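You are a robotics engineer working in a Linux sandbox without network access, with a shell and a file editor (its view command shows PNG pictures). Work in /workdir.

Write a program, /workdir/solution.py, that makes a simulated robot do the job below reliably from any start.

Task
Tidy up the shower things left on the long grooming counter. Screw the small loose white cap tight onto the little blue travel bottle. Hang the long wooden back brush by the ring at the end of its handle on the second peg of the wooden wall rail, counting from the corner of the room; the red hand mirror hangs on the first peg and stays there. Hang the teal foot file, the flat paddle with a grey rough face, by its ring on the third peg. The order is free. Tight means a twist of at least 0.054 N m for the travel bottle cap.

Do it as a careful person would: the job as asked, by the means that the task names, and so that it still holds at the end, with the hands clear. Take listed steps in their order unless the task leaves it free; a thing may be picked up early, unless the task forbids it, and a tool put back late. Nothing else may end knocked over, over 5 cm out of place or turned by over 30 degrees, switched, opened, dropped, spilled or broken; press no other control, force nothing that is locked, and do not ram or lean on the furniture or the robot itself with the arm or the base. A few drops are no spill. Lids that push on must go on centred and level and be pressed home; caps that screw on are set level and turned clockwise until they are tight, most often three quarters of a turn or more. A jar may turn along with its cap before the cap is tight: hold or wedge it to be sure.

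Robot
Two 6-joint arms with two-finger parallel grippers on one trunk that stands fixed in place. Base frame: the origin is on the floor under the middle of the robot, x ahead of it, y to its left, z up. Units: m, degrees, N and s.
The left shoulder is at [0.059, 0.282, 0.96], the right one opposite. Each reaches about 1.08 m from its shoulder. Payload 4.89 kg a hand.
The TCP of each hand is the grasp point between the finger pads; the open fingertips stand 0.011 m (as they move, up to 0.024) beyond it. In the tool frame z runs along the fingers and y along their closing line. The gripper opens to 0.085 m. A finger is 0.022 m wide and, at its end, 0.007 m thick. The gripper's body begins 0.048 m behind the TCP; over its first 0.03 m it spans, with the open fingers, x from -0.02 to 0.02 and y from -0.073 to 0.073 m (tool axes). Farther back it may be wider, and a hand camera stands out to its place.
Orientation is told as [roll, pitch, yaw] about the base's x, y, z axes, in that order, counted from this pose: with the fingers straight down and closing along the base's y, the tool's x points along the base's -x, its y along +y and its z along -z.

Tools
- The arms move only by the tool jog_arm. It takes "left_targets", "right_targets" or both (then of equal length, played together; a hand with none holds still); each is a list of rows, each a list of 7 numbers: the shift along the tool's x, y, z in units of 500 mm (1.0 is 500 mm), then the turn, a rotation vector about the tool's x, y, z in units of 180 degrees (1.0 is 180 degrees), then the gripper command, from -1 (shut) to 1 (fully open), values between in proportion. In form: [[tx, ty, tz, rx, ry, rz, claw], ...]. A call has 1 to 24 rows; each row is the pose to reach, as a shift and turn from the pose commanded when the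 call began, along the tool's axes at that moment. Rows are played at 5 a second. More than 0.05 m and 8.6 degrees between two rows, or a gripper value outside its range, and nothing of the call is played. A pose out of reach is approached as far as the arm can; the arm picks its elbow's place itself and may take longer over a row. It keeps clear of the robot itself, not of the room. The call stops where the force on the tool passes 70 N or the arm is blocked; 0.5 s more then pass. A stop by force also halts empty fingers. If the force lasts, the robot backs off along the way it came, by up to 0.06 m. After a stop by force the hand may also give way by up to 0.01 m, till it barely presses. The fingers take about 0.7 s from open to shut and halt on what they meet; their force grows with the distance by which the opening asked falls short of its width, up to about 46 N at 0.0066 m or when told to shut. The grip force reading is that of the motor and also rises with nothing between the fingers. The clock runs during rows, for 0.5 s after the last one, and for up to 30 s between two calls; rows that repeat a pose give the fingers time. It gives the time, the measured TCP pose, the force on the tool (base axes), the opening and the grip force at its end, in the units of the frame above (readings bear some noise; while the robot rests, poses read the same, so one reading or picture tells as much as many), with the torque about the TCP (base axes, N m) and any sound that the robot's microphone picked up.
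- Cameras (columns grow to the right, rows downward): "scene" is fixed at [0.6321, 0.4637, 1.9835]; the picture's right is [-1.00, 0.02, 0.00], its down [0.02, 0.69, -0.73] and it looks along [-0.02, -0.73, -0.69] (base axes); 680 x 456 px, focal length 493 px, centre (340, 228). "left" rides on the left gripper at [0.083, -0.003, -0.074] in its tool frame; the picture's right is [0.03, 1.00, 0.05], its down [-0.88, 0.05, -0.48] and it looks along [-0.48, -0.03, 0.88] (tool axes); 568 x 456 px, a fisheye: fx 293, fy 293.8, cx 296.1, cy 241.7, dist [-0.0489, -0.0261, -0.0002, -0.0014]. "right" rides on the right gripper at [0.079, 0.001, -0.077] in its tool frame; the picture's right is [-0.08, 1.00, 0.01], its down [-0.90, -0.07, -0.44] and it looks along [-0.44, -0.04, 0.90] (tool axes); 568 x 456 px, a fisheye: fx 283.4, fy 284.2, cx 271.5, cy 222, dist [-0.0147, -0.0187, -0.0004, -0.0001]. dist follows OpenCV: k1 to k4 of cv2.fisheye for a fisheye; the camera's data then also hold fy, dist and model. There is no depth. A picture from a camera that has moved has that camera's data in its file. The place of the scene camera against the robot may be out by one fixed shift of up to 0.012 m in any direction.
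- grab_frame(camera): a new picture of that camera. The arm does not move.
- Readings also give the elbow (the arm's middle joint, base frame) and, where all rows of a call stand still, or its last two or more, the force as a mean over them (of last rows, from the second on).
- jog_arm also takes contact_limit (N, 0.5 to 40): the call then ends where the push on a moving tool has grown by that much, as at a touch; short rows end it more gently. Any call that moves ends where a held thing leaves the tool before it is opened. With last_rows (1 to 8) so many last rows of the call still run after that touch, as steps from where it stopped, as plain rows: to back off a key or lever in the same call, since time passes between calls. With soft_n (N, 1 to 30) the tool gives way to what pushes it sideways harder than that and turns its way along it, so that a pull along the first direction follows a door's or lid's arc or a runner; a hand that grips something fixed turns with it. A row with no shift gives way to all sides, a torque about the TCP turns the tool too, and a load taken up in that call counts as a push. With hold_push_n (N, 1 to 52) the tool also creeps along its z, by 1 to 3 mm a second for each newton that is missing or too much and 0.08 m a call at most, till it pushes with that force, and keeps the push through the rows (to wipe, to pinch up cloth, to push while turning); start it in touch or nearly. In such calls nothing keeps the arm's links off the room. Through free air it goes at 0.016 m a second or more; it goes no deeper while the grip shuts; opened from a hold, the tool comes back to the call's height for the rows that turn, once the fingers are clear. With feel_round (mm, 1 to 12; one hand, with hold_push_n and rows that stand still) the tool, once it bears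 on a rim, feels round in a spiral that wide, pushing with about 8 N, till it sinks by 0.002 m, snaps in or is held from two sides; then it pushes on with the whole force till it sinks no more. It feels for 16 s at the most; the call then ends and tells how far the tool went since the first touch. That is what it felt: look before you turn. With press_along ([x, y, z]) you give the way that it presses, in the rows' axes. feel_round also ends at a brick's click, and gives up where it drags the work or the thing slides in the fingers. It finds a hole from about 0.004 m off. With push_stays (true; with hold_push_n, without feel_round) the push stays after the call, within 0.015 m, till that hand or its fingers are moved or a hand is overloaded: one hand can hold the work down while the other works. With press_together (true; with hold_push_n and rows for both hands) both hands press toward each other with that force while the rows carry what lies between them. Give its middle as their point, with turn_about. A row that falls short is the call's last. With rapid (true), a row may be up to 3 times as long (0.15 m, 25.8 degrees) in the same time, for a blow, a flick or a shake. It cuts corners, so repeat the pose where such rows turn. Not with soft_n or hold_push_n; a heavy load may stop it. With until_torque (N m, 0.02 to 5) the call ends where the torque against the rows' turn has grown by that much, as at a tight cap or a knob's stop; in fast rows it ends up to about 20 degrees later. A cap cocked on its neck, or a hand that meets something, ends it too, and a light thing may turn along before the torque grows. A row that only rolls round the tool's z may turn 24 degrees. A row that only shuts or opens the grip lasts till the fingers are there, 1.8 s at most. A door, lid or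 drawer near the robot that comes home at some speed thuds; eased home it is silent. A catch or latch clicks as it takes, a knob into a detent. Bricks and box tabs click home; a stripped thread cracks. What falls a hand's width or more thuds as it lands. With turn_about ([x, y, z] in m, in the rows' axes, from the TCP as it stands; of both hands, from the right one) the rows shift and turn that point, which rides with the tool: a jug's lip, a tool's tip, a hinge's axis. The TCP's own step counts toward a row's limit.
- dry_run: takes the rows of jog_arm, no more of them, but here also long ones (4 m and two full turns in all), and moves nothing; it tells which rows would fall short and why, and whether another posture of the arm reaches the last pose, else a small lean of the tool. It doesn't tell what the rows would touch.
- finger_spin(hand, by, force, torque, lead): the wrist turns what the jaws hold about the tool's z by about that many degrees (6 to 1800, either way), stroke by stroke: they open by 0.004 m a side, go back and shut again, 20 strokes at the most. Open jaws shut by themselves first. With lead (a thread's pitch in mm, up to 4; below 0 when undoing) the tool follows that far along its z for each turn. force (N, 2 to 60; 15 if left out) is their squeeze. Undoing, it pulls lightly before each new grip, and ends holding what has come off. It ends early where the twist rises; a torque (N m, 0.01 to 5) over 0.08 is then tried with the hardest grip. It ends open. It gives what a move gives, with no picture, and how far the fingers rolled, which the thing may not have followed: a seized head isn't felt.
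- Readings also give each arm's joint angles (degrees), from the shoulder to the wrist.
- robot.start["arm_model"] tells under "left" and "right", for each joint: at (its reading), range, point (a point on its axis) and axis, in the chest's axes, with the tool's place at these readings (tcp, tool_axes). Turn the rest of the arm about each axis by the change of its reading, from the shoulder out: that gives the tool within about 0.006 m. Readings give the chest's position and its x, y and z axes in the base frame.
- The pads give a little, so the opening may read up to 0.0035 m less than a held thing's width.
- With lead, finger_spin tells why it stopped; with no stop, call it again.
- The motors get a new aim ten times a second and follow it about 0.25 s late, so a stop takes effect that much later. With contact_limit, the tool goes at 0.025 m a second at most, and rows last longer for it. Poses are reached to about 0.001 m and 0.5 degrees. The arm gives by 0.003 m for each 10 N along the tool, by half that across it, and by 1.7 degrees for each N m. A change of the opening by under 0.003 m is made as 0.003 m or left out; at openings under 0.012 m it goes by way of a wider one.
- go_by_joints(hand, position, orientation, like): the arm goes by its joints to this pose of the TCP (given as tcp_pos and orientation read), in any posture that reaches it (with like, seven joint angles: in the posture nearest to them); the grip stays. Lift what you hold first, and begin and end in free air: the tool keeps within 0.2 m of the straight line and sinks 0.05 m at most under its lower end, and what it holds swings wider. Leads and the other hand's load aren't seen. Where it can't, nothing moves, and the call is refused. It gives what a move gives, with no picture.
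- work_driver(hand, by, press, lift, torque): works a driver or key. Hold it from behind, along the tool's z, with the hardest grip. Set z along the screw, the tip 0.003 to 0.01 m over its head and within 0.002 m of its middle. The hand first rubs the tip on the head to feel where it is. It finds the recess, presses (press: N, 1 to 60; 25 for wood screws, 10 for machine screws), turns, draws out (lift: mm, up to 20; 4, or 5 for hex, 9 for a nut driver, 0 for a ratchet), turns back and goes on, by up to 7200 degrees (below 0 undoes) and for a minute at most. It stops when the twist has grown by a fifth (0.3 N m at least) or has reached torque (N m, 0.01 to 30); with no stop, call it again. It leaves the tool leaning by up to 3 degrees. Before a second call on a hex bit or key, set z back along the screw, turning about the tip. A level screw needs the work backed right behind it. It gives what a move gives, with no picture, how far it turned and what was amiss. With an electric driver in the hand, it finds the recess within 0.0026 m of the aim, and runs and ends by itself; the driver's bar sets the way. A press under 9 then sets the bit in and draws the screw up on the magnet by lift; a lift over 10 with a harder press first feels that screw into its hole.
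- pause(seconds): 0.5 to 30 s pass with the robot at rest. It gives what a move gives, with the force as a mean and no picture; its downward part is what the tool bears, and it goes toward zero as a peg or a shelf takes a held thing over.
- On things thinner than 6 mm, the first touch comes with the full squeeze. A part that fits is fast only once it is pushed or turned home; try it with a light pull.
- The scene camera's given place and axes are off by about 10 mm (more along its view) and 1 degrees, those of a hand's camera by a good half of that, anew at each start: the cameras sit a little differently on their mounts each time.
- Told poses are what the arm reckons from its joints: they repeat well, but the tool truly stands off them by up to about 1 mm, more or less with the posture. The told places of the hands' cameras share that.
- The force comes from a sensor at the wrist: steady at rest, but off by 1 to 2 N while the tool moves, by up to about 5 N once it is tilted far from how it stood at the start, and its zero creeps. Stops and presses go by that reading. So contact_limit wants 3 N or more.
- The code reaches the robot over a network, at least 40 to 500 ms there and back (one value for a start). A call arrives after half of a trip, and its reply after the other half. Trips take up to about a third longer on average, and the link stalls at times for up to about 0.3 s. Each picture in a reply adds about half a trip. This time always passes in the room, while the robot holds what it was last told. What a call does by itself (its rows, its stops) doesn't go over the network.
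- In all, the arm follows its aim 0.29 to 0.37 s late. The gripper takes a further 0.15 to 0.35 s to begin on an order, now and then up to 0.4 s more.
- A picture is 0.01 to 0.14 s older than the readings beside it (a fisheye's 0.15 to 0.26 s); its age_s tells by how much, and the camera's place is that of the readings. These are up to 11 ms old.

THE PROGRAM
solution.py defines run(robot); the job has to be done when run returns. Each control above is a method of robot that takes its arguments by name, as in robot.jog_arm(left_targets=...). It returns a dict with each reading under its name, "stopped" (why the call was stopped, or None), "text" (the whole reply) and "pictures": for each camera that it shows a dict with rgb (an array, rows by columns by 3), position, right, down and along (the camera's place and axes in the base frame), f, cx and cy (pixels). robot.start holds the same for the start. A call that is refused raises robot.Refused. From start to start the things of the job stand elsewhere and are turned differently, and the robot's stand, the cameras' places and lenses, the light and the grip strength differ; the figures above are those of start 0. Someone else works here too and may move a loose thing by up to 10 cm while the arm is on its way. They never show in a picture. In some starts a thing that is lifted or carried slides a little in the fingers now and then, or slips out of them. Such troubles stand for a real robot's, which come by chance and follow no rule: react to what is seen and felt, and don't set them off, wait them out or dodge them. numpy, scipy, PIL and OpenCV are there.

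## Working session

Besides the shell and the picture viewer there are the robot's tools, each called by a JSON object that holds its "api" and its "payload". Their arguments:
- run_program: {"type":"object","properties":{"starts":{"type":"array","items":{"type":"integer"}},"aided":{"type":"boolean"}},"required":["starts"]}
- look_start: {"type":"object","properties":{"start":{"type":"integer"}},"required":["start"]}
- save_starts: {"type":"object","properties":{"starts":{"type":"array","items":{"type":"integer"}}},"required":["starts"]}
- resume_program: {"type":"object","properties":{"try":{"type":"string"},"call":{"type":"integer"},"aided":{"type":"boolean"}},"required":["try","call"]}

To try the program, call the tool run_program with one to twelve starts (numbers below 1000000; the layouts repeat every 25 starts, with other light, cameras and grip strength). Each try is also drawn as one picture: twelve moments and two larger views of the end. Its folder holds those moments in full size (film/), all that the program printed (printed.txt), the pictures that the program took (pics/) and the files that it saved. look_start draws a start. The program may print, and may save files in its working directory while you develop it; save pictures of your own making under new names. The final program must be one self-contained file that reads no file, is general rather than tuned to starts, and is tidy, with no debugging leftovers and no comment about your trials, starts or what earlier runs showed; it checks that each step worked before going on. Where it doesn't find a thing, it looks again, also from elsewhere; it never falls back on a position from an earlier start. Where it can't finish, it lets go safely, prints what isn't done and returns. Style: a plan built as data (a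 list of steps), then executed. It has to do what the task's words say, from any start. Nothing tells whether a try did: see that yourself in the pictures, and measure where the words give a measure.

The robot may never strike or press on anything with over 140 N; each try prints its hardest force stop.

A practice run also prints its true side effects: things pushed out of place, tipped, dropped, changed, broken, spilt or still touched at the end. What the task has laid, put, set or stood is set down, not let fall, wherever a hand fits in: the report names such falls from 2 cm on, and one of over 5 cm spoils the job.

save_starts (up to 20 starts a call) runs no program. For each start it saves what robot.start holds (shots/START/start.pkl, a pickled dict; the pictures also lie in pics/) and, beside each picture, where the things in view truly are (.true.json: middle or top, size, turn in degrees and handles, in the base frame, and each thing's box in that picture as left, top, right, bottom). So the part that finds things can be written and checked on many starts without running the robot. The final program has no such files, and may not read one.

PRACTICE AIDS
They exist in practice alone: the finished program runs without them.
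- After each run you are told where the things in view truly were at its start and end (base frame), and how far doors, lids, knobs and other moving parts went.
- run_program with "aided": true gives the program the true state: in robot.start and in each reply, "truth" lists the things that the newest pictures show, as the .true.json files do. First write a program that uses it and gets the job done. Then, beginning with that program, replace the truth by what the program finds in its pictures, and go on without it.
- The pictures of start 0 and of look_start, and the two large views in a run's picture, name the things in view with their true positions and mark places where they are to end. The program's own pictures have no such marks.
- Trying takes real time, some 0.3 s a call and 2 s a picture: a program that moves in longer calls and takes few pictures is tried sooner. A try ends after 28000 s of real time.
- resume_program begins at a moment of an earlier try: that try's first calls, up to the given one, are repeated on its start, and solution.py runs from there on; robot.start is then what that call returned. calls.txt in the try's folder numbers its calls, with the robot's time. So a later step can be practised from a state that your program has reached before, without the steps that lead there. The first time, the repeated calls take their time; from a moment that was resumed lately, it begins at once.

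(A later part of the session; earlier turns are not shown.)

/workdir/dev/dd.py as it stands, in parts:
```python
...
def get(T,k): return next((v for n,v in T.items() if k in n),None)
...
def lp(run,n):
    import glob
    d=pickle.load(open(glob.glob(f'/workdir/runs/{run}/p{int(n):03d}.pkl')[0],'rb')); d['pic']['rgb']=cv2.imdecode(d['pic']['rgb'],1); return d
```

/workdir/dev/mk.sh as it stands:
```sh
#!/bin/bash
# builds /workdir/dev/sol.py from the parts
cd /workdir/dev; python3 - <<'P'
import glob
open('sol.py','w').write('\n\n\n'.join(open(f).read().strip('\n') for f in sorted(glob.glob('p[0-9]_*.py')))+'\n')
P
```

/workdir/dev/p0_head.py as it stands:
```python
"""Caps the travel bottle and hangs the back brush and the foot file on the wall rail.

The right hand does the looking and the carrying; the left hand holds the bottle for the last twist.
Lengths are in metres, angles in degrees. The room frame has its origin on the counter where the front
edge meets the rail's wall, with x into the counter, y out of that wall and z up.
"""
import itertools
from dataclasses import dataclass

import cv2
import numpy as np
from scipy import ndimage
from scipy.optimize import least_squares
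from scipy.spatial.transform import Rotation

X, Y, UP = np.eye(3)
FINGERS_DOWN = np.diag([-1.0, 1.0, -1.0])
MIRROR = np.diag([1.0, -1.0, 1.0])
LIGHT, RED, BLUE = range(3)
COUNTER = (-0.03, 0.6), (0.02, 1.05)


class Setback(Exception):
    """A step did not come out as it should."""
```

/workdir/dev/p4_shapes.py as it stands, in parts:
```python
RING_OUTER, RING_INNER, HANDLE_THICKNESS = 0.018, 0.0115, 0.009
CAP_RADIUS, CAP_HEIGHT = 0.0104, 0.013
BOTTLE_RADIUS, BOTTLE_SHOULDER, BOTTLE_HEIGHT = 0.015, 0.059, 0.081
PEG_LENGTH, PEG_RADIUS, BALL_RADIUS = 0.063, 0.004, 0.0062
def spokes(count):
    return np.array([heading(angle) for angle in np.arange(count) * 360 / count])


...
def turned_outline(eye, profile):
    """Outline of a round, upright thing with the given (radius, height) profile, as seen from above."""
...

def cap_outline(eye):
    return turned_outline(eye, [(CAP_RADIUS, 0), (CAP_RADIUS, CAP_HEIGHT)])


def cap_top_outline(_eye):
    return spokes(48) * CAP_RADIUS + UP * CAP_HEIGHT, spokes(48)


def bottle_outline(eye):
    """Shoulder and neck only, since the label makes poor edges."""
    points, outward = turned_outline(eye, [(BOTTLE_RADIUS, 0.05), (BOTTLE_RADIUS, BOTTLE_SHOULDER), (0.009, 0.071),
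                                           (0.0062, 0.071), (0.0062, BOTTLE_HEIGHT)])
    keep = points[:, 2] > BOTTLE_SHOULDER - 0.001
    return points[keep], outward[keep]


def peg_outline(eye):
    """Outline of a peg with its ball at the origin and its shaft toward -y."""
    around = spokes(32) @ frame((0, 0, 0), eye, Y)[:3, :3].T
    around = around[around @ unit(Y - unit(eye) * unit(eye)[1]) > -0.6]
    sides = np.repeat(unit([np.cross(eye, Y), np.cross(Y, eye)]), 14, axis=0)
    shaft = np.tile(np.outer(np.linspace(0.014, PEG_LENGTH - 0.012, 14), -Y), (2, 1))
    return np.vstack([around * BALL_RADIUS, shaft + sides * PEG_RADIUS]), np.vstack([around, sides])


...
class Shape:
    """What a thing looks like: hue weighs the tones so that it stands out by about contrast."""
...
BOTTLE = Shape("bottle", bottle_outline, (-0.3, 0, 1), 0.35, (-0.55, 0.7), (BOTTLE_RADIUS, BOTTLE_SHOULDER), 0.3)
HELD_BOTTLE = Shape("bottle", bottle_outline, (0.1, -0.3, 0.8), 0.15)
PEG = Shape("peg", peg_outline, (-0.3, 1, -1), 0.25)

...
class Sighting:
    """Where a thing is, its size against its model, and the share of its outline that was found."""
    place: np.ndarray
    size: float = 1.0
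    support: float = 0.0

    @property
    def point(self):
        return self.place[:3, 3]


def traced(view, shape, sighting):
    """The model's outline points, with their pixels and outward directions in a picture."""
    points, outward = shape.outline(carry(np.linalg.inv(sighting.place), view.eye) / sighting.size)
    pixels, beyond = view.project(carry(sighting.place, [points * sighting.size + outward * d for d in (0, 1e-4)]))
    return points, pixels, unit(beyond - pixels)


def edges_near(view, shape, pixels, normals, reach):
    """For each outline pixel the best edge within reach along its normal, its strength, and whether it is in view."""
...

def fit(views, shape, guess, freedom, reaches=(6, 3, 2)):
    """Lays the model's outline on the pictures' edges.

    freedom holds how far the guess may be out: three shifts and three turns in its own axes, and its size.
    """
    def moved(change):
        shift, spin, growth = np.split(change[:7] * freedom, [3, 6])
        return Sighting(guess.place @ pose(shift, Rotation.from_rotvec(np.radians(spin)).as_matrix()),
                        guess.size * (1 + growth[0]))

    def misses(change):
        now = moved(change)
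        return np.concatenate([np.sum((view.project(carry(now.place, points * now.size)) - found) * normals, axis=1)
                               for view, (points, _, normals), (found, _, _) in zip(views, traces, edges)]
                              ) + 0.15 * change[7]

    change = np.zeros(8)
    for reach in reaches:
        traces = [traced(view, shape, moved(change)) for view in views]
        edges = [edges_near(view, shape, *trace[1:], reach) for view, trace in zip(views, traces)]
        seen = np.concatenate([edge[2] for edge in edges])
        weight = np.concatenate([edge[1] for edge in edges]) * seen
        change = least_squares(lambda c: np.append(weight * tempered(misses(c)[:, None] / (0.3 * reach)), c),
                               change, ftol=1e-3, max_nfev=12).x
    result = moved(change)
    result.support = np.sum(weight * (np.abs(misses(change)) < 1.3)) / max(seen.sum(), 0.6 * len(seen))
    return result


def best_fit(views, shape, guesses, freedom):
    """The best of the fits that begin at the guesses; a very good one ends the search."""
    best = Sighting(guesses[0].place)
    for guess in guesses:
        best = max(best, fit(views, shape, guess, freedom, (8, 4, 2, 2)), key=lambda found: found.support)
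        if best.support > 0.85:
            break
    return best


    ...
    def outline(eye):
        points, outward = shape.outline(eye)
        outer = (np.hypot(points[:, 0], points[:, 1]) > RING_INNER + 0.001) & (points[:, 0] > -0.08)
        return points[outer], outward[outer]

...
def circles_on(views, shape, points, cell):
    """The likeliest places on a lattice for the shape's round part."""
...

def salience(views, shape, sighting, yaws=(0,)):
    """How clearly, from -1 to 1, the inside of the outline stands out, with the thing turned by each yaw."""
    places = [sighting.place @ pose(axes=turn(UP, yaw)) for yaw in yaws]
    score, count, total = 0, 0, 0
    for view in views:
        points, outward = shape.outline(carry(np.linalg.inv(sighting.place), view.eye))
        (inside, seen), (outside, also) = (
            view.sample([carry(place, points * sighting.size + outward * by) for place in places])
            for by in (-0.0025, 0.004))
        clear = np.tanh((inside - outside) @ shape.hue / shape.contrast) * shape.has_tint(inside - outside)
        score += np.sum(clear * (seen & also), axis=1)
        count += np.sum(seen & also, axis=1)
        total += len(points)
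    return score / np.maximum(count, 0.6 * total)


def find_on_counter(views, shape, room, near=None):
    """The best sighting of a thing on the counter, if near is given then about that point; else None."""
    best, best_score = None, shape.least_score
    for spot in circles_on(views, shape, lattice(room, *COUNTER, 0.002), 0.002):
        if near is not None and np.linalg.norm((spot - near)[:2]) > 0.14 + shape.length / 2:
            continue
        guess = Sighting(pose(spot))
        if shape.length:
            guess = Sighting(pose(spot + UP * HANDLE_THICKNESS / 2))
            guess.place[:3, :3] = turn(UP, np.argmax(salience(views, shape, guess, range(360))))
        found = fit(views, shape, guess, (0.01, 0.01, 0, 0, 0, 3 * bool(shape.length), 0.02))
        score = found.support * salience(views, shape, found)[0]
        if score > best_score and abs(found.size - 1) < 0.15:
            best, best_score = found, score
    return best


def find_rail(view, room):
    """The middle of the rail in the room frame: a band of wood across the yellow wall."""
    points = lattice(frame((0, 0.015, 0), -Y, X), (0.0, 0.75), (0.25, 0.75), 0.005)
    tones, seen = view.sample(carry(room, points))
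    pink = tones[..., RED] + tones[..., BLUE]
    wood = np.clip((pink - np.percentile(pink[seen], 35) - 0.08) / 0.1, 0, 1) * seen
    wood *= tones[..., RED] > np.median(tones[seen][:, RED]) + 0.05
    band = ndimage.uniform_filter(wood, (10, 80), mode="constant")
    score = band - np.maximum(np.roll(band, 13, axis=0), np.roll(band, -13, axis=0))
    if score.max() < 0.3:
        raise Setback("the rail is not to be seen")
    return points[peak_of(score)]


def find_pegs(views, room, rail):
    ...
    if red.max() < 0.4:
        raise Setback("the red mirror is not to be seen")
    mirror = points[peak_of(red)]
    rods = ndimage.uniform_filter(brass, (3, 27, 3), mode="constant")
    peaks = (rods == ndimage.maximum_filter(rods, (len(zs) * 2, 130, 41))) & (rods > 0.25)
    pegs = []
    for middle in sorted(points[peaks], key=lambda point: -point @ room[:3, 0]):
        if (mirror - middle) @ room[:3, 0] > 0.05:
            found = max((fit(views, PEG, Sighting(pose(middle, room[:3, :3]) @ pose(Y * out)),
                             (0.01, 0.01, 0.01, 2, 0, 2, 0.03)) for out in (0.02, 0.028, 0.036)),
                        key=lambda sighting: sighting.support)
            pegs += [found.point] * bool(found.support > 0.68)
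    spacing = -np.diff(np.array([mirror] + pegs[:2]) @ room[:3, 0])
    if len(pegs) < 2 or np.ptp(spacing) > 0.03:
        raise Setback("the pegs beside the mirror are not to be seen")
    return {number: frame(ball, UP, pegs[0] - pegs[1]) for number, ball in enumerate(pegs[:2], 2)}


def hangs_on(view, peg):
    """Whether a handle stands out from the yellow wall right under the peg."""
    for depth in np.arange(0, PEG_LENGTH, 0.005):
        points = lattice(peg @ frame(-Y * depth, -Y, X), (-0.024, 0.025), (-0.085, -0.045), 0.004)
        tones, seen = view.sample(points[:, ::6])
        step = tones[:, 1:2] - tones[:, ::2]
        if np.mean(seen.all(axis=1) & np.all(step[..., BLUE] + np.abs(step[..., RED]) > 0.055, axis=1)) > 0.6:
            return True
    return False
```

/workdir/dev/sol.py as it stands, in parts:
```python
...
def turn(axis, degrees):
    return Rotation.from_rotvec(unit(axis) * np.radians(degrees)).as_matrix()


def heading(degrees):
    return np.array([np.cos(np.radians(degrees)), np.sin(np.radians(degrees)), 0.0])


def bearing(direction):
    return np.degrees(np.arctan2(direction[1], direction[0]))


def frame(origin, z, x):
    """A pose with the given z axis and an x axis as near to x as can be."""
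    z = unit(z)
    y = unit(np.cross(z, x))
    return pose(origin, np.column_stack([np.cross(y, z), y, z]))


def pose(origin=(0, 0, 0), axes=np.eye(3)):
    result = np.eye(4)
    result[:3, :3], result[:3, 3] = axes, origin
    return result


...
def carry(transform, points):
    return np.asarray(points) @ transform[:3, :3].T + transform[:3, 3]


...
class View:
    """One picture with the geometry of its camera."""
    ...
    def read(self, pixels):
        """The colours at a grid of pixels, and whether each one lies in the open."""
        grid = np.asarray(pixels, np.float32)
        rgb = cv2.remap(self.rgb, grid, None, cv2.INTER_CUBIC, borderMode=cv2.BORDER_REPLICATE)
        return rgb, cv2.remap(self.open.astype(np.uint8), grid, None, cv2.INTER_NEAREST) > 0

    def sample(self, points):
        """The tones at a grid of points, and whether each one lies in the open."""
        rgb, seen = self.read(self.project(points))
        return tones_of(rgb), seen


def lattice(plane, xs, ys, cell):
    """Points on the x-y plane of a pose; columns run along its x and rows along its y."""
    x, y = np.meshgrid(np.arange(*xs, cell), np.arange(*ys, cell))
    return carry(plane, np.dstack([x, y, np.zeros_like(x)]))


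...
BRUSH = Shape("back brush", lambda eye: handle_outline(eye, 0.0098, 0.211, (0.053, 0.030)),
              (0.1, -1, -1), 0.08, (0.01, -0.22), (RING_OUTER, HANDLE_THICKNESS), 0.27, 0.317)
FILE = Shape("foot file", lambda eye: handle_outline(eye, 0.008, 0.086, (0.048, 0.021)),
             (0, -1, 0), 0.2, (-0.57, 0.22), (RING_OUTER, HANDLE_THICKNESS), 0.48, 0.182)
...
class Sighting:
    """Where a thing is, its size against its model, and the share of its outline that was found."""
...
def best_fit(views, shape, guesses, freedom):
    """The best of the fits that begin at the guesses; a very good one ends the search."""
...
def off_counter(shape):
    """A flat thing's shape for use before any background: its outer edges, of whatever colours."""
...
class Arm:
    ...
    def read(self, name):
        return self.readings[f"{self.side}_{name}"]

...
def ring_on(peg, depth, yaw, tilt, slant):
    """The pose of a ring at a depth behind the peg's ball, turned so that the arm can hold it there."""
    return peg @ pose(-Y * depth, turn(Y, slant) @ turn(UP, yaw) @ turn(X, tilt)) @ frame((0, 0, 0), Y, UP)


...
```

View /workdir/runs/019_start2/film.png

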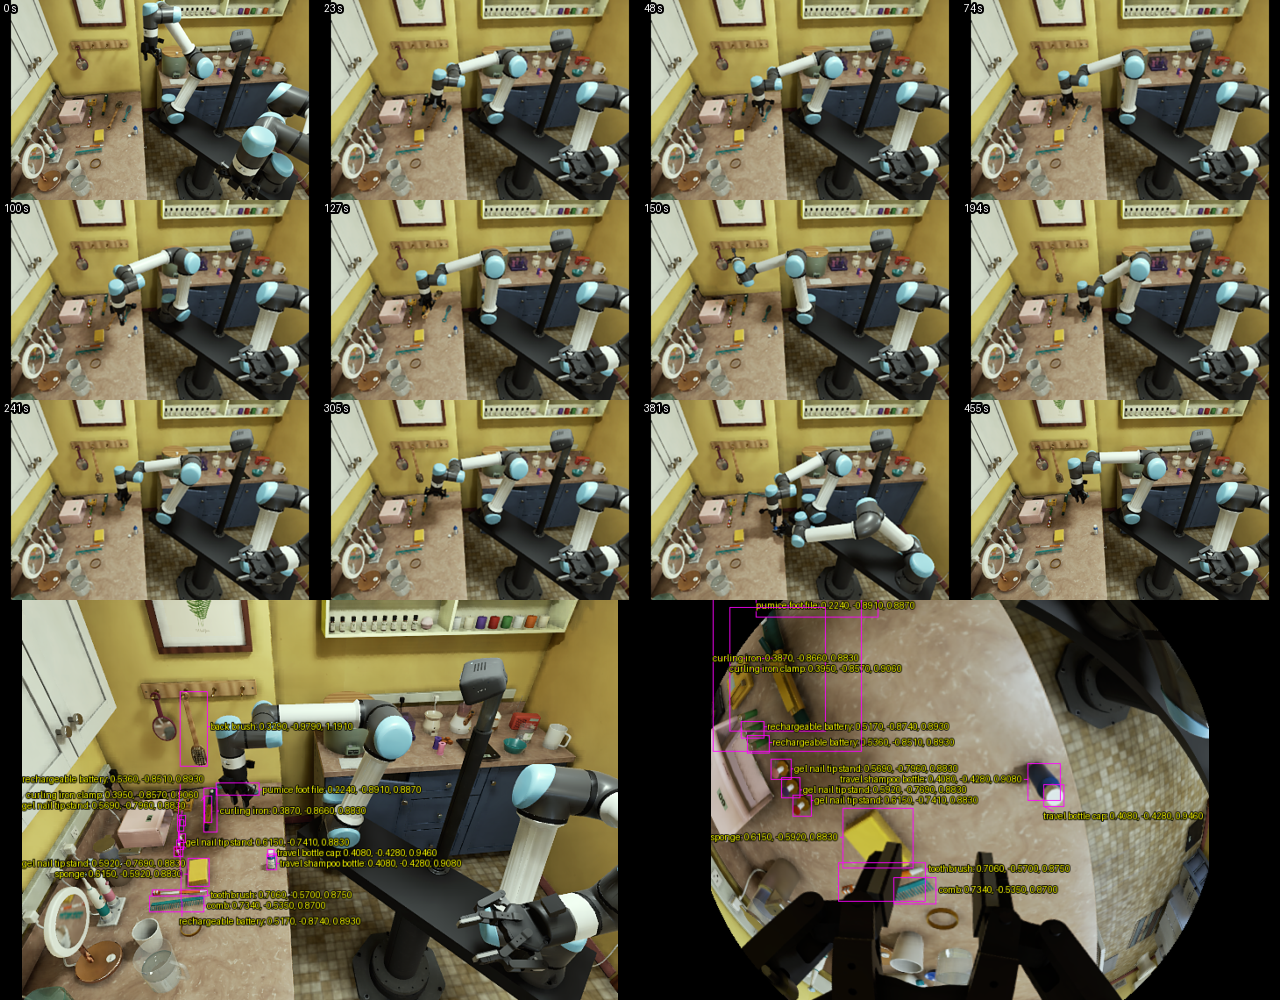

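```bash
cd /workdir/runs && for r in 019_start1 019_start2 019_start5 019_start12 018_start0 018_start3; do echo == $r; awk '/^[0-9]+ [0-9.]+ /{c=$1" "$2" "$3} /TRUE (foot file|ack brush)/{print c, $0} /!!!!/{print}' $r/log.txt | grep -E '!!!!|rise|hang>travel|hang +TRUE|take>grip' | grep -v recover | sed 's/ *TRUE//; s/\[[-0-9., ]*\] (/(/' | cut -c1-130 | head -24; done
```

```text
== 019_start1
49 88.8 hang>pick_by_handle>rise ack brush (-90.0, 0) in hand [-70.1, 0.7, 12.2]
50 92.1 hang>travel ack brush (-2.0, 0) in hand [-69.6, -0.5, 12.1]
51 95.5 hang>travel ack brush (88.0, 1) in hand [-68.1, -0.4, 12.9]
51 95.5 hang>travel ack brush (88.0, 0) in hand [-68.2, -0.3, 12.1]
54 100.9 hang>travel ack brush (126.0, 79) in hand [-68.9, 1.0, 13.4]
55 102.7 hang ack brush (123.0, 79) in hand [-68.8, 1.0, 13.7]
90 160.6 pick_by_handle>take>grip foot file (-78.0, 0) in hand [-23.0, 0.1, 21.0]
91 163.6 hang>pick_by_handle>rise foot file (-78.0, 0) in hand [-23.0, 0.4, 20.9]
92 166.7 hang>travel foot file (-2.0, 0) in hand [-22.9, -0.3, 20.8]
93 170.1 hang>travel foot file (89.0, 0) in hand [-21.3, -0.7, 20.5]
96 175.9 hang>travel foot file (134.0, 83) in hand [-21.6, -0.0, 21.5]
97 177.6 hang foot file (123.0, 83) in hand [-21.7, 0.5, 21.1]
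97 177.6 hang foot file (123.0, 83) in hand [-21.3, -0.1, 21.2]
!!!! All done.
== 019_start2
48 81.5 pick_by_handle>take>grip ack brush (-144.0, 0) in hand [-69.1, -0.4, 13.5]
49 83.0 hang>pick_by_handle>rise ack brush (-148.0, 0) in hand [-65.2, -4.9, 66.6]
!!!! hang the back brush: stopped in row 5 (right hand): the held thing left the tool; the commanded pose is now the measured one
75 124.4 pick_by_handle>take>grip ack brush (-148.0, 0) in hand [-69.1, -0.7, 11.8]
76 127.3 hang>pick_by_handle>rise ack brush (-148.0, 0) in hand [-69.5, -1.0, 12.7]
77 131.0 hang>travel ack brush (-41.0, 0) in hand [-69.6, -0.4, 12.2]
78 134.4 hang>travel ack brush (49.0, 3) in hand [-70.1, -0.2, 16.5]
81 139.5 hang>travel ack brush (84.0, 85) in hand [-69.9, 0.0, 16.2]
82 141.2 hang ack brush (78.0, 85) in hand [-69.8, -0.5, 16.3]
82 141.2 hang ack brush (78.0, 85) in hand [-70.6, -0.3, 16.7]
82 141.2 hang ack brush (78.0, 85) in hand [-69.6, -0.3, 16.6]
!!!! hang the foot file: stopped in row 5 (right hand): the held thing left the tool; the commanded pose is now the measured one
144 240.9 hang>pick_by_handle>rise foot file (-143.0, 0) in hand [-22.2, -0.1, 21.6]
145 244.7 hang>travel foot file (-41.0, 0) in hand [-21.9, 0.5, 21.1]
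146 248.0 hang>travel foot file (49.0, 0) in hand [-21.9, 0.6, 22.0]
146 248.0 hang>travel foot file (50.0, 0) in hand [-21.9, 0.6, 22.0]
149 257.0 hang>travel foot file (-5.0, 89) in hand [-24.8, 0.2, 24.5]
150 258.6 hang ack brush (-72.0, 97) in hand [-106.9, -100.9, 135.8]
150 258.6 hang foot file (149.0, 177) in hand [-391.2, -24.8, 129.8]
!!!! hang the foot file: stopped in row 5 (right hand): the held thing left the tool; the commanded pose is now the measured one
!!!! hang the foot file: the foot file is not to be seen
!!!! hang the foot file: the foot file is not to be seen
!!!! Not done: hang the foot file
== 019_start5
48 83.3 pick_by_handle>take>grip ack brush (-98.0, 0) in hand [-69.5, -0.3, 12.3]
49 86.3 hang>pick_by_handle>rise ack brush (-98.0, 0) in hand [-70.1, 0.7, 12.7]
50 89.8 hang>travel ack brush (1.0, 0) in hand [-69.4, -0.4, 12.7]
51 93.2 hang>travel ack brush (91.0, 3) in hand [-69.4, 0.3, 16.9]
54 98.3 hang>travel ack brush (129.0, 80) in hand [-69.9, 0.2, 17.4]
55 100.2 hang ack brush (129.0, 80) in hand [-70.2, 0.4, 16.7]
55 100.2 hang ack brush (129.0, 80) in hand [-69.8, 0.6, 17.4]
!!!! hang the back brush: the back brush is not to be seen on its peg
!!!! hang the back brush: the back brush is not to be seen
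!!!! hang the back brush: the back brush is not to be seen
!!!! hang the back brush: the back brush is not to be seen
135 228.2 hang>pick_by_handle>rise foot file (-140.0, 0) in hand [-21.7, 0.2, 21.3]
136 233.0 hang>travel foot file (1.0, 5) in hand [-20.9, 0.0, 23.5]
137 236.4 hang>travel foot file (91.0, 5) in hand [-20.6, -0.1, 23.8]
140 241.7 hang>travel foot file (130.0, 86) in hand [-21.4, -0.0, 24.5]
141 243.5 hang foot file (134.0, 86) in hand [-21.7, -0.1, 23.7]
!!!! put the cap on: the bottle's neck was not felt
!!!! put the cap on: the bottle is not to be seen
!!!! put the cap on: the bottle is not to be seen
!!!! put the cap on: the bottle is not to be seen
!!!! Not done: hang the back brush, put the cap on, tighten the cap, let go of the bottle
== 019_start12
49 93.1 hang>pick_by_handle>rise ack brush (-94.0, 0) in hand [-69.2, 0.1, 12.3]
50 96.9 hang>travel ack brush (4.0, 0) in hand [-68.9, -0.3, 12.2]
51 100.7 hang>travel ack brush (95.0, 0) in hand [-69.0, 0.2, 12.7]
51 100.7 hang>travel ack brush (95.0, 0) in hand [-69.1, 0.3, 12.4]
54 106.2 hang>travel ack brush (132.0, 82) in hand [-69.8, 0.0, 16.0]
55 108.1 hang ack brush (133.0, 83) in hand [-70.3, -0.6, 15.9]
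90 170.5 pick_by_handle>take>grip foot file (-110.0, 0) in hand [-21.2, 0.3, 20.7]
91 173.6 hang>pick_by_handle>rise foot file (-110.0, 0) in hand [-21.3, -0.4, 21.3]
92 177.7 hang>travel foot file (5.0, 0) in hand [-21.2, -0.5, 21.5]
93 181.2 hang>travel foot file (95.0, 0) in hand [-21.7, -0.0, 21.5]
93 181.2 hang>travel foot file (95.0, 0) in hand [-21.5, -0.2, 20.7]
96 187.0 hang>travel foot file (131.0, 82) in hand [-21.3, -0.1, 20.7]
97 188.9 hang foot file (126.0, 82) in hand [-21.2, 0.5, 21.1]
!!!! put the cap on: the cap did not take the thread
!!!! put the cap on: the bottle is not to be seen
!!!! put the cap on: the bottle is not to be seen
!!!! put the cap on: the bottle is not to be seen
!!!! Not done: put the cap on, tighten the cap, let go of the bottle
== 018_start0
48 98.0 pick_by_handle>take>grip ack brush (-90.0, 0) in hand [-69.9, 0.4, 12.2]
49 100.8 hang>pick_by_handle>rise ack brush (-90.0, 0) in hand [-69.8, 0.5, 11.9]
50 106.1 hang>travel ack brush (57.0, 1) in hand [-70.4, 0.4, 11.6]
51 108.1 hang>travel ack brush (84.0, 1) in hand [-70.4, 0.2, 12.4]
54 114.7 hang>travel ack brush (121.0, 85) in hand [-70.3, -0.5, 19.1]
55 116.8 hang ack brush (114.0, 85) in hand [-69.3, -0.1, 19.1]
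91 187.3 hang>pick_by_handle>rise foot file (-105.0, 0) in hand [-22.8, 0.8, 20.0]
92 192.5 hang>travel foot file (41.0, 0) in hand [-23.0, -0.4, 20.0]
93 195.0 hang>travel foot file (84.0, 0) in hand [-22.6, -0.1, 20.3]
96 199.0 hang>travel foot file (90.0, 176) in hand [-94.6, 122.1, 187.5]
!!!! hang the foot file: stopped in row 5 (right hand): the held thing left the tool; the commanded pose is now the measured one
120 241.3 pick_by_handle>take>grip foot file (87.0, 180) in hand [-22.0, -0.2, 20.3]
121 244.1 hang>pick_by_handle>rise foot file (87.0, 180) in hand [-22.1, -0.8, 19.8]
122 246.4 hang>travel foot file (84.0, 180) in hand [-22.6, 0.1, 20.1]
122 246.4 hang>travel foot file (84.0, 180) in hand [-22.0, 0.1, 19.9]
125 252.8 hang>travel foot file (115.0, 98) in hand [-24.1, -0.4, 22.5]
126 254.8 hang foot file (111.0, 98) in hand [-24.2, -0.0, 22.5]
126 254.8 hang foot file (112.0, 98) in hand [-23.8, 0.3, 22.3]
126 254.8 hang foot file (111.0, 98) in hand [-23.8, 0.3, 22.3]
!!!! put the cap on: stopped in row 3 (right hand): it sank and bears again, or is held from two sides; the commanded pose is now 
!!!! put the cap on: stopped in row 3 (right hand): it sank and bears again, or is held from two sides; the commanded pose is now 
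!!!! put the cap on: the bottle is not where it was
!!!! put the cap on: the bottle is not where it was
!!!! Not done: put the cap on, tighten the cap, let go of the bottle
== 018_start3
49 84.5 hang>pick_by_handle>rise ack brush (-92.0, 0) in hand [-69.5, 0.3, 12.6]
50 89.3 hang>travel ack brush (55.0, 0) in hand [-69.4, -0.4, 13.1]
51 91.1 hang>travel ack brush (92.0, 0) in hand [-69.8, 0.3, 12.7]
54 96.5 hang>travel ack brush (129.0, 80) in hand [-69.5, 0.2, 12.5]
55 98.2 hang ack brush (124.0, 80) in hand [-69.7, 0.4, 13.0]
!!!! hang the back brush: the back brush is not to be seen on its peg
!!!! hang the back brush: the back brush is not to be seen
!!!! hang the back brush: the back brush is not to be seen
!!!! hang the back brush: the back brush is not to be seen
135 224.0 hang>pick_by_handle>rise foot file (-96.0, 0) in hand [-22.3, 0.6, 20.5]
136 229.0 hang>travel foot file (49.0, 0) in hand [-21.9, 0.0, 20.8]
137 231.2 hang>travel foot file (92.0, 0) in hand [-22.8, 0.1, 20.8]
137 231.2 hang>travel foot file (92.0, 0) in hand [-21.8, 0.2, 20.9]
140 236.6 hang>travel foot file (134.0, 78) in hand [-22.1, 0.3, 20.2]
141 238.4 hang foot file (125.0, 78) in hand [-22.6, 0.1, 20.4]
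!!!! put the cap on: the bottle is not where it was
!!!! put the cap on: the bottle is not where it was
!!!! put the cap on: the bottle is not where it was
!!!! put the cap on: the bottle is not where it was
!!!! Not done: hang the back brush, put the cap on, tighten the cap, let go of the bottle
```

```bash
cd /workdir/dev && cat show.py dd.py && python3 show.py 2 1.2 019_start2:155,158,164,110
```

```text
import sys; from dd import *
# usage: show.py cols scale run:n[,n..] ...
ims=[]
for a in sys.argv[3:]:
    run,ns=a.split(':')
    for n in ns.split(','):
        d=lp(run,n); im=d['pic']['rgb'].copy(); cv2.putText(im,f'{run[-7:]} {n}',(3,18),0,0.7,(255,255,0),2); ims.append(im)
sheet(ims,int(sys.argv[1]),scale=float(sys.argv[2]))
import pickle,cv2,numpy as np
np.set_printoptions(precision=1,suppress=True,linewidth=220)
STARTS=[0,1,2,3,4,5,6,8,9,10,12,13]
def ld(s,n,run='013'): return pickle.load(open(f'/workdir/runs/{run}_start{s}/{n}.pkl','rb'))
def things(s):
    out={}
    for n in 'B1 B2 B3 B4 R1 R3 c0'.split(): out.update({t['name']:t for t in ld(s,n)['truth']})
    return out
def get(T,k): return next((v for n,v in T.items() if k in n),None)
def sheet(ims,cols,name='z',scale=1):
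    ims=[np.clip(i,0,255).astype(np.uint8) for i in ims]; ims=[np.dstack([i]*3) if i.ndim==2 else i for i in ims]
    if scale!=1: ims=[cv2.resize(i,None,fx=scale,fy=scale,interpolation=cv2.INTER_CUBIC if scale>1 else cv2.INTER_AREA) for i in ims]
    h=max(i.shape[0] for i in ims); w=max(i.shape[1] for i in ims); ims=[np.pad(i,((0,h-i.shape[0]),(0,w-i.shape[1]),(0,0))) for i in ims]
    while len(ims)%cols: ims.append(ims[0]*0)
    cv2.imwrite(f'/workdir/pics/{name}.png',np.vstack([np.hstack(ims[i:i+cols]) for i in range(0,len(ims),cols)])[...,::-1])
def views(s,names):
    import sol
    c=pickle.load(open('/workdir/dev/cal.pkl','rb'))[s]
    return [sol.View(ld(s,n)['pic'],c['mount2']) for n in names.split()]
def true_place(s,key):
    import sol
    t=get(things(s),key); c=np.array(t['centre']); c[2]=ld(s,'start')['room'][2,3]
    if 'brush' in key or 'file' in key:
        u=-sol.heading(t['yaw']); return sol.frame(c+u*(t['size'][0]/2-0.018)+sol.UP*0.0045,sol.UP,u)
    return sol.pose(c)
def overlay(v,shape,f,k=3,pad=12):
    import sol
    _,p,n=sol.traced(v,shape,f); lo=np.clip(p.min(0).astype(int)-pad,0,[560,450]); hi=np.maximum(p.max(0).astype(int)+pad,lo+5)
    im=cv2.resize(v.rgb[lo[1]:hi[1],lo[0]:hi[0]].astype(np.uint8),None,fx=k,fy=k,interpolation=cv2.INTER_CUBIC)
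    for q in (p-lo+0.5)*k-0.5: cv2.circle(im,(int(round(q[0])),int(round(q[1]))),1,(255,0,0),-1)
    return im
def lp(run,n):
    import glob
    d=pickle.load(open(glob.glob(f'/workdir/runs/{run}/p{int(n):03d}.pkl')[0],'rb')); d['pic']['rgb']=cv2.imdecode(d['pic']['rgb'],1); return d
```

View /workdir/pics/z.png

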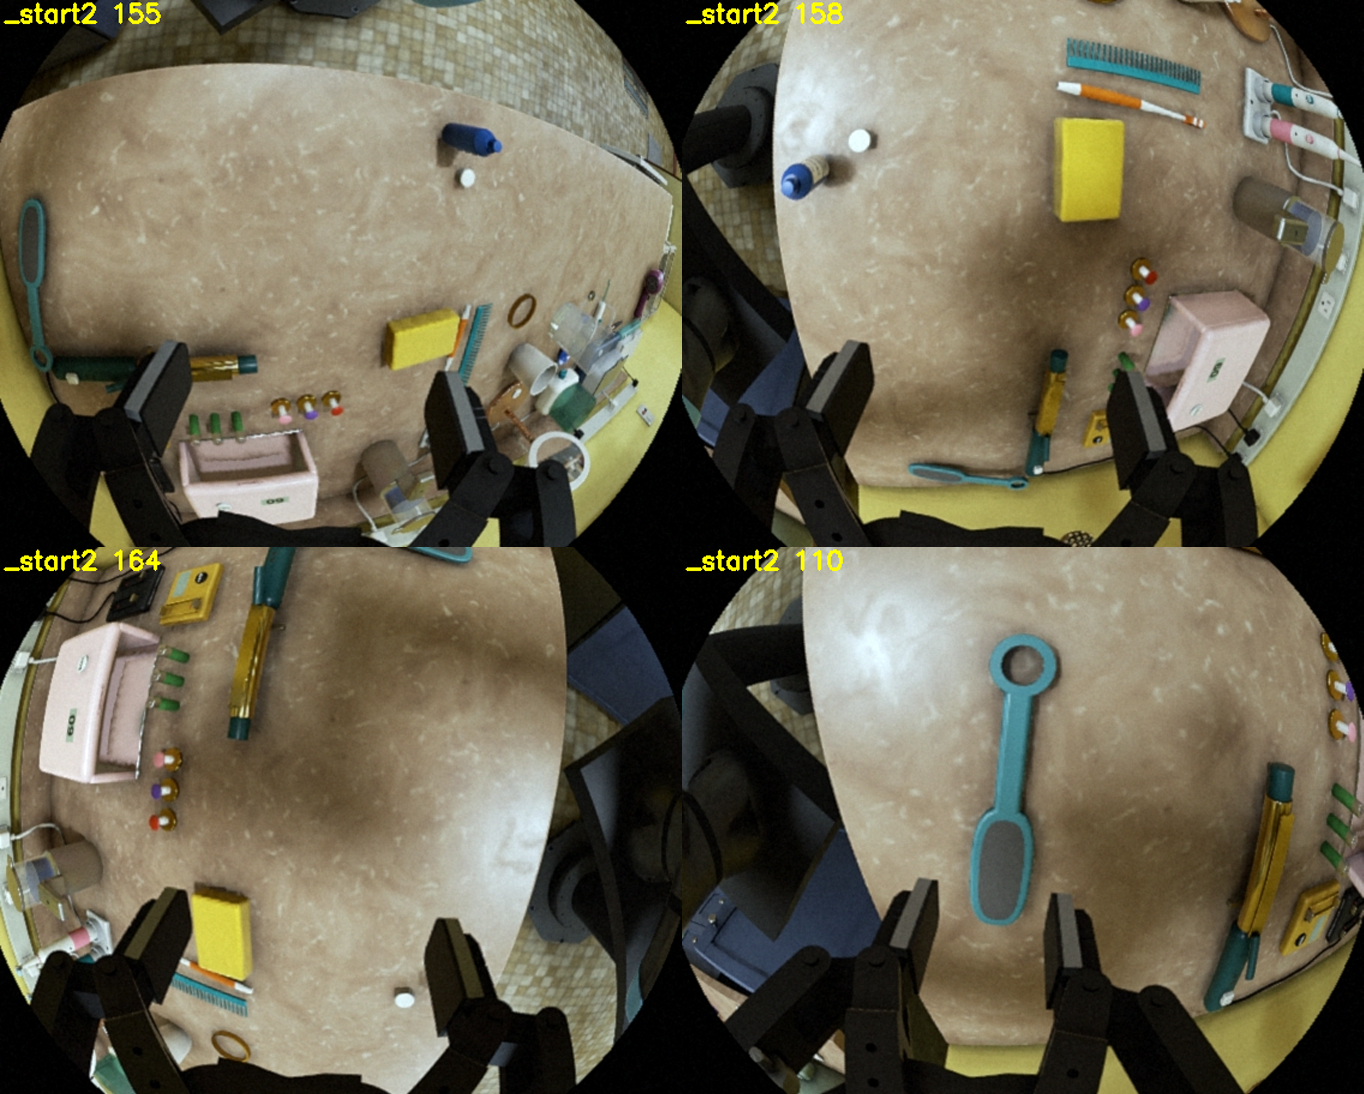

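```bash
cd /workdir/dev && grep -B1 'hangs_on' ../runs/019_start*/log.txt | grep -E 'PIC|hangs' | cut -c1-80 | paste - - | awk '{print $1, $NF}' | tr '\n' ';'; for s in 1 5 12; do grep -E '^[0-9]+ PIC hang$' ../runs/019_start$s/log.txt | cut -d' ' -f1 | tr '\n' ' '; echo; done
```

```text
../runs/019_start1/log.txt: hang;../runs/019_start1/log.txt: hang;../runs/019_start12/log.txt: hang;../runs/019_start12/log.txt: True;../runs/019_start5/log.txt: hang;../runs/019_start5/log.txt: hang;../runs/019_start5/log.txt: hang;../runs/019_start5/log.txt: True;65 107 
65 67 69 151 
65 107 
```

```bash
cd /workdir/dev && python3 show.py 3 0.8 019_start5:65,69,151 019_start1:65,107 019_start12:107
```

```text
(no output)
```

View /workdir/pics/z.png

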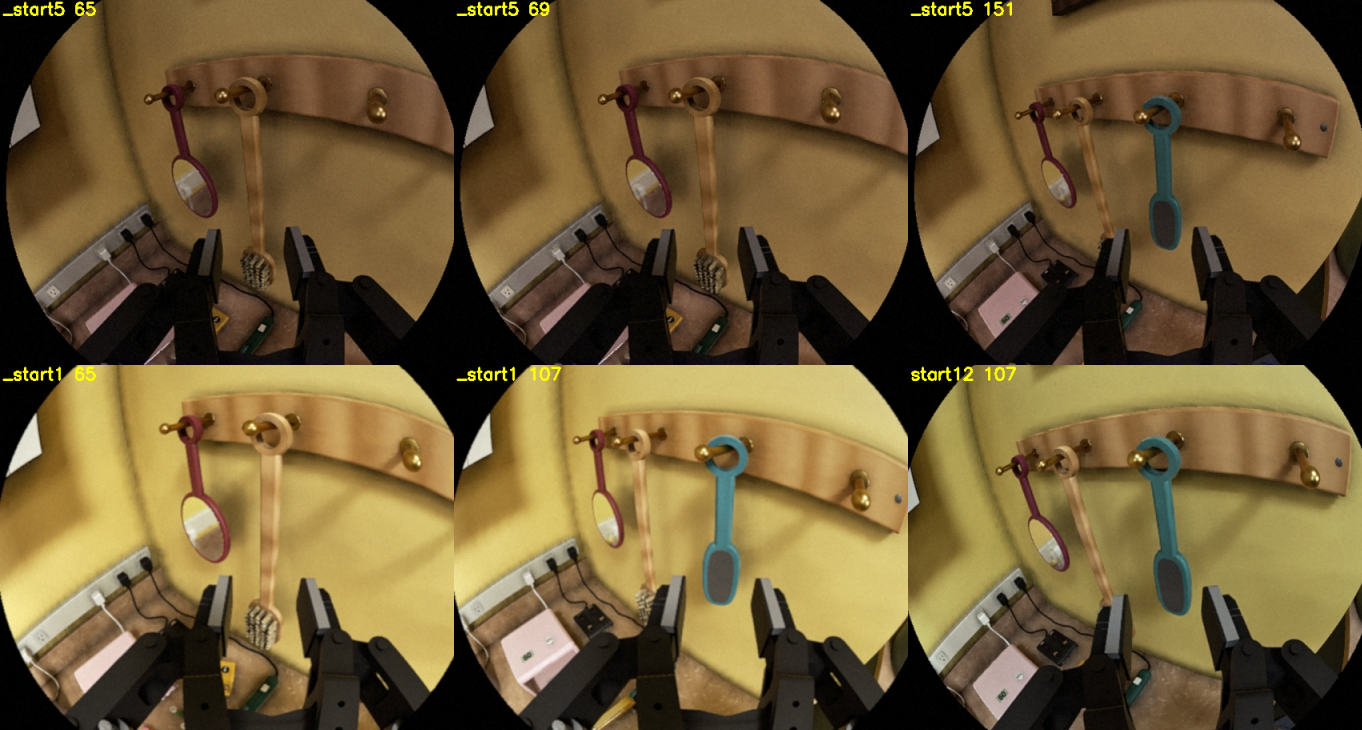

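```bash
cd /workdir/dev && cat > t19.py <<'E'
from dd import *; from sol import *; import glob,re,time
def hung(view,shape,peg):
    guesses=[Sighting(ring_on(peg,d,10,0,0)@pose(-X*0.007)) for d in (0.03,0.022,0.038,0.012,0.048)]
    return best_fit([view],off_counter(shape),guesses,(0.002,0.003,0.008,15,4,4,0.02))
for run in sorted(glob.glob('/workdir/runs/01[89]_*')):
    run=run.split('/')[-1]; L=open(f'/workdir/runs/{run}/log.txt').read()
    hs=[int(n) for n in re.findall(r'^(\d+) PIC hang$',L,re.M)]; fp=[int(n) for n in re.findall(r'^(\d+) PIC find_pegs',L,re.M)]
    pegs=lp(run,hs[0])['pegs']; out=[]
    for n in fp+[hs[0],hs[-1]]:
        d=lp(run,n); v=View(d['pic'],d['mount'])
        out.append((n,*[round(float(hung(v,sh,pegs[k]).support),2) for sh,k in ((BRUSH,2),(FILE,3))]))
    print(run,out)
E
python3 t19.py
```

```text
018_start0 [(30, 0.62, 0.47), (33, 0.57, 0.46), (36, 0.55, 0.43), (65, 0.91, 0.35), (136, 0.89, 0.92)]
018_start3 [(30, 0.5, 0.28), (33, 0.35, 0.2), (36, 0.29, 0.17), (65, 0.96, 0.19), (151, 0.7, 0.88)]
019_start1 [(30, 0.56, 0.39), (33, 0.51, 0.34), (36, 0.46, 0.14), (65, 0.92, 0.28), (107, 0.86, 0.96)]
019_start12 [(30, 0.65, 0.5), (33, 0.68, 0.42), (36, 0.53, 0.24), (65, 0.77, 0.45), (107, 0.75, 0.96)]
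019_start2 [(30, 0.57, 0.52), (33, 0.6, 0.39), (36, 0.5, 0.34), (92, 0.91, 0.42), (92, 0.91, 0.42)]
019_start5 [(30, 0.72, 0.58), (33, 0.69, 0.51), (36, 0.65, 0.55), (65, 0.93, 0.53), (151, 0.9, 0.99)]
```

```bash
cd /workdir/dev && python3 - <<'P'
s=open('t19.py').read()
a=s.index('def hung'); b=s.index('for run in')
s=s[:a]+'''def hung(view,shape,peg):
    tones, seen = view.sample(lattice(peg @ frame(-Y * 0.03, -Y, X), (-0.035, 0.035), (-0.085, -0.05), 0.001))
    steps = np.linalg.norm(np.mean((tones[:, 4:] - tones[:, :-4]) * seen[:, 2:-2, None], axis=0) * (0.6, 1, 1), axis=1)
    return max(np.minimum(steps[width:], steps[:-width]).max() for width in range(11, 24))
'''+s[b:].replace('.support','').replace('),2)','),3)')
open('t19.py','w').write(s)
P
python3 t19.py
```

```text
018_start0 [(30, 0.016, 0.019), (33, 0.025, 0.016), (36, 0.017, 0.017), (65, 0.179, 0.011), (136, 0.17, 0.672)]
018_start3 [(30, 0.013, 0.014), (33, 0.029, 0.01), (36, 0.009, 0.007), (65, 0.127, 0.009), (151, 0.117, 0.669)]
019_start1 [(30, 0.012, 0.022), (33, 0.026, 0.014), (36, 0.015, 0.007), (65, 0.162, 0.012), (107, 0.108, 0.686)]
019_start12 [(30, 0.021, 0.021), (33, 0.034, 0.013), (36, 0.016, 0.008), (65, 0.16, 0.015), (107, 0.179, 0.725)]
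019_start2 [(30, 0.017, 0.023), (33, 0.032, 0.021), (36, 0.017, 0.018), (92, 0.141, 0.022), (92, 0.141, 0.022)]
019_start5 [(30, 0.026, 0.023), (33, 0.036, 0.016), (36, 0.018, 0.013), (65, 0.182, 0.019), (151, 0.163, 0.724)]
```

```bash
cd /workdir/dev && mkdir -p bak && cp p?_*.py fake.py wrap.py bak/ && python3 - <<'P'
import re
def sub(s,a,b,n=1):
    assert s.count(a)>=1,a
    return s.replace(a,b) if n==0 else s.replace(a,b,n)
def between(s,a,b,new):
    i=s.index(a); j=s.index(b,i+1) if b else len(s)
    return s[:i]+new+s[j:]
open('ed.py','w').write('''def sub(s,a,b):
    assert s.count(a)>=1,a
    return s.replace(a,b)
def between(s,a,b,new):
    i=s.index(a); j=s.index(b,i+1) if b else len(s)
    return s[:i]+new+s[j:]
class F:
    def __init__(s,n): s.n=n; s.t=open(n).read()
    def sub(s,a,b): s.t=sub(s.t,a,b); return s
    def cut(s,a,b,new): s.t=between(s.t,a,b,new); return s
    def __enter__(s): return s
    def __exit__(s,e,*a):
        if e is None: open(s.n,'w').write(s.t)
''')
P
python3 - <<'P'
from ed import F
with F('p0_head.py') as f: f.sub("import dataclass\n","import dataclass, replace\n")
with F('p4_shapes.py') as f:
    f.cut("def cap_outline","def cap_top_outline","")
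    f.cut("def bottle_outline","def peg_outline",'''def bottle_outline(eye, top=((0.0062, BOTTLE_NECK), (0.0062, BOTTLE_HEIGHT))):
    """Shoulder and neck only, since the label makes poor edges."""
    points, outward = turned_outline(
        eye, [(BOTTLE_RADIUS, 0.05), (BOTTLE_RADIUS, BOTTLE_SHOULDER), (0.009, BOTTLE_NECK), *top])
    keep = points[:, 2] > BOTTLE_SHOULDER - 0.001
    return points[keep], outward[keep]


def capped_outline(eye):
    """The bottle's shoulder, up to the near rim of its cap."""
    rim = BOTTLE_NECK + 0.001
    points, outward = bottle_outline(eye, ((CAP_RADIUS, rim), (CAP_RADIUS, rim + CAP_HEIGHT)))
    keep, near = points[:, 2] < rim, spokes(48)[spokes(48) @ heading(bearing(eye)) > 0.3]
    return np.vstack([points[keep], near * CAP_RADIUS + UP * rim]), np.vstack([outward[keep], -near])


''')
    f.sub("BOTTLE_RADIUS, BOTTLE_SHOULDER, BOTTLE_HEIGHT = 0.015, 0.059, 0.081","BOTTLE_RADIUS, BOTTLE_SHOULDER, BOTTLE_NECK, BOTTLE_HEIGHT = 0.015, 0.059, 0.071, 0.081")
    f.sub("HELD_BOTTLE =","CAPPED_BOTTLE = replace(BOTTLE, outline=capped_outline)\nHELD_BOTTLE =")
    f.sub('''was found."""
    place''','''was found."""
    shape: Shape
    place''')
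    f.sub("def traced(view, shape, sighting)","def traced(view, sighting)")
    f.sub("points, outward = shape.outline(carry(np.linalg.inv(sighting.place), view.eye) / sighting.size)","points, outward = sighting.shape.outline(carry(np.linalg.inv(sighting.place), view.eye) / sighting.size)")
    f.sub("def fit(views, shape, guess,","def fit(views, guess,")
    f.sub("return Sighting(guess.place @ pose(shift,","return Sighting(guess.shape, guess.place @ pose(shift,")
    f.sub("traced(view, shape, moved(change))","traced(view, moved(change))")
    f.sub("edges_near(view, shape, *trace","edges_near(view, guess.shape, *trace")
    f.sub("def best_fit(views, shape, guesses","def best_fit(views, guesses")
    f.sub("best = Sighting(guesses[0].place)","best = replace(guesses[0], support=0.0)")
    f.sub("fit(views, shape, guess, ","fit(views, guess, ")
    f.sub("def salience(views, shape, sighting,","def salience(views, sighting,")
    f.sub("    score, count, total = 0, 0, 0\n","    shape, score, count, total = sighting.shape, 0, 0, 0\n")
    f.cut("def find_on_counter","def find_rail",'''def find_on_counter(views, shapes, room, near=None):
    """The best sighting of one of the shapes on the counter, if near is given then about that point; else None."""
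    best, best_score = None, 0
    for shape in shapes:
        for spot in circles_on(views, shape, lattice(room, *COUNTER, 0.002), 0.002):
            if near is not None and np.linalg.norm((spot - near)[:2]) > 0.14 + shape.length / 2:
                continue
            guess = Sighting(shape, pose(spot))
            if shape.length:
                guess = Sighting(shape, pose(spot + UP * HANDLE_THICKNESS / 2))
                guess.place[:3, :3] = turn(UP, np.argmax(salience(views, guess, range(360))))
            found = fit(views, guess, (0.01, 0.01, 0, 0, 0, 3 * bool(shape.length), 0.02))
            score = found.support * salience(views, found)[0]
            if score > max(best_score, shape.least_score) and abs(found.size - 1) < 0.15:
                best, best_score = found, score
    return best


''')
    f.sub("fit(views, PEG, Sighting(pose(middle","fit(views, Sighting(PEG, pose(middle")
    f.cut("def hangs_on",None,'''def hangs_on(view, peg):
    """Whether the two edges of a handle run down the wall under the peg."""
    tones, seen = view.sample(lattice(peg @ frame(-Y * 0.03, -Y, X), (-0.035, 0.035), (-0.085, -0.05), 0.001))
    steps = np.mean((tones[:, 4:] - tones[:, :-4]) * seen[:, 2:-2, None], axis=0)
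    edges = np.linalg.norm(steps * (0.6, 1, 1), axis=1)
    return any(np.minimum(edges[width:], edges[:-width]).max() > 0.06 for width in range(11, 24))
''')
    f.sub('PEG = Shape("peg"','BOTTLES = BOTTLE, CAPPED_BOTTLE\nPEG = Shape("peg"')
P
./mk.sh; cat > t20.py <<'E'
from dd import *; from sol import *; import sol,glob,re,time
def sc(vs,shape,room):
    f=find_on_counter(vs,[replace(shape,least_score=0)],room)
    return (round(float(f.support*salience(vs,f)[0]),2),f) if f else (0,None)
for run in sorted(glob.glob('/workdir/runs/019_*')):
    run=run.split('/')[-1]; L=open(f'/workdir/runs/{run}/log.txt').read()
    ns=[int(n) for n in re.findall(r'^(\d+) PIC \S*survey',L,re.M)][4:]
    for g in (ns[:4],ns[-4:]):
        ds=[lp(run,n) for n in g]; vs=[View(d['pic'],d['mount']) for d in ds]; T={t['name']:t for d in ds for t in d['truth']}; b=np.array(get(T,'shampoo')['centre']); c=get(T,'bottle cap')['centre']
        print(run,g[0],'capped' if c[2]>b[2] else 'bare',end=' ')
        for V in [vs]+[[v] for v in vs[1:3]]:
            r=[sc(V,s,ds[0]['room']) for s in BOTTLES]; f=max(r,key=lambda x:x[0])[1]
            print('|',r[0][0],r[1][0],f and (f.point-b)[:2]*1000,end=' ')
        print()
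E
python3 t20.py
```

```text
019_start1 69 bare | 0.81 0.34 [-0.8  1.3] | 0.01 0.02 [79.3 99.2] | 0.93 0.29 [-0.7  2.7] 
019_start1 111 bare | 0.88 0.34 [-0.8  1.5] | 0 0 None | 0.98 0.29 [-0.9  3. ] 
019_start12 69 bare | 0.89 0.31 [-0.  -0.3] | 0.92 0.33 [ 0.4 -0.6] | 0.98 0.23 [-0.1 -0.2] 
019_start12 208 capped | 0.05 0.6 [-0.3 -0.5] | 0.12 0.59 [-0.1 -0.5] | 0.2 0.72 [-0.  -0.7] 
019_start2 54 bare | 0.93 0.22 [-0.5  0.2] | 0.86 0.23 [-1.   0.6] | 0.92 0.2 [-0.1 -0.5] 
019_start2 181 bare | 0.95 0.22 [-0.3 -0. ] | 0.9 0.24 [ 0.4 -0.1] | 0.95 0.19 [-0.2 -0.6] 
019_start5 74 bare | 0.48 0.22 [0.5 0.5] | 0.08 0.12 [-1.9 -0.8] | 0.98 0.19 [0.3 0.9] 
019_start5 241 capped | 0.06 0.66 [0.1 1. ] | 0.06 0.54 [-0.1  0.6] | 0.16 0.64 [0.6 0.7] 
```

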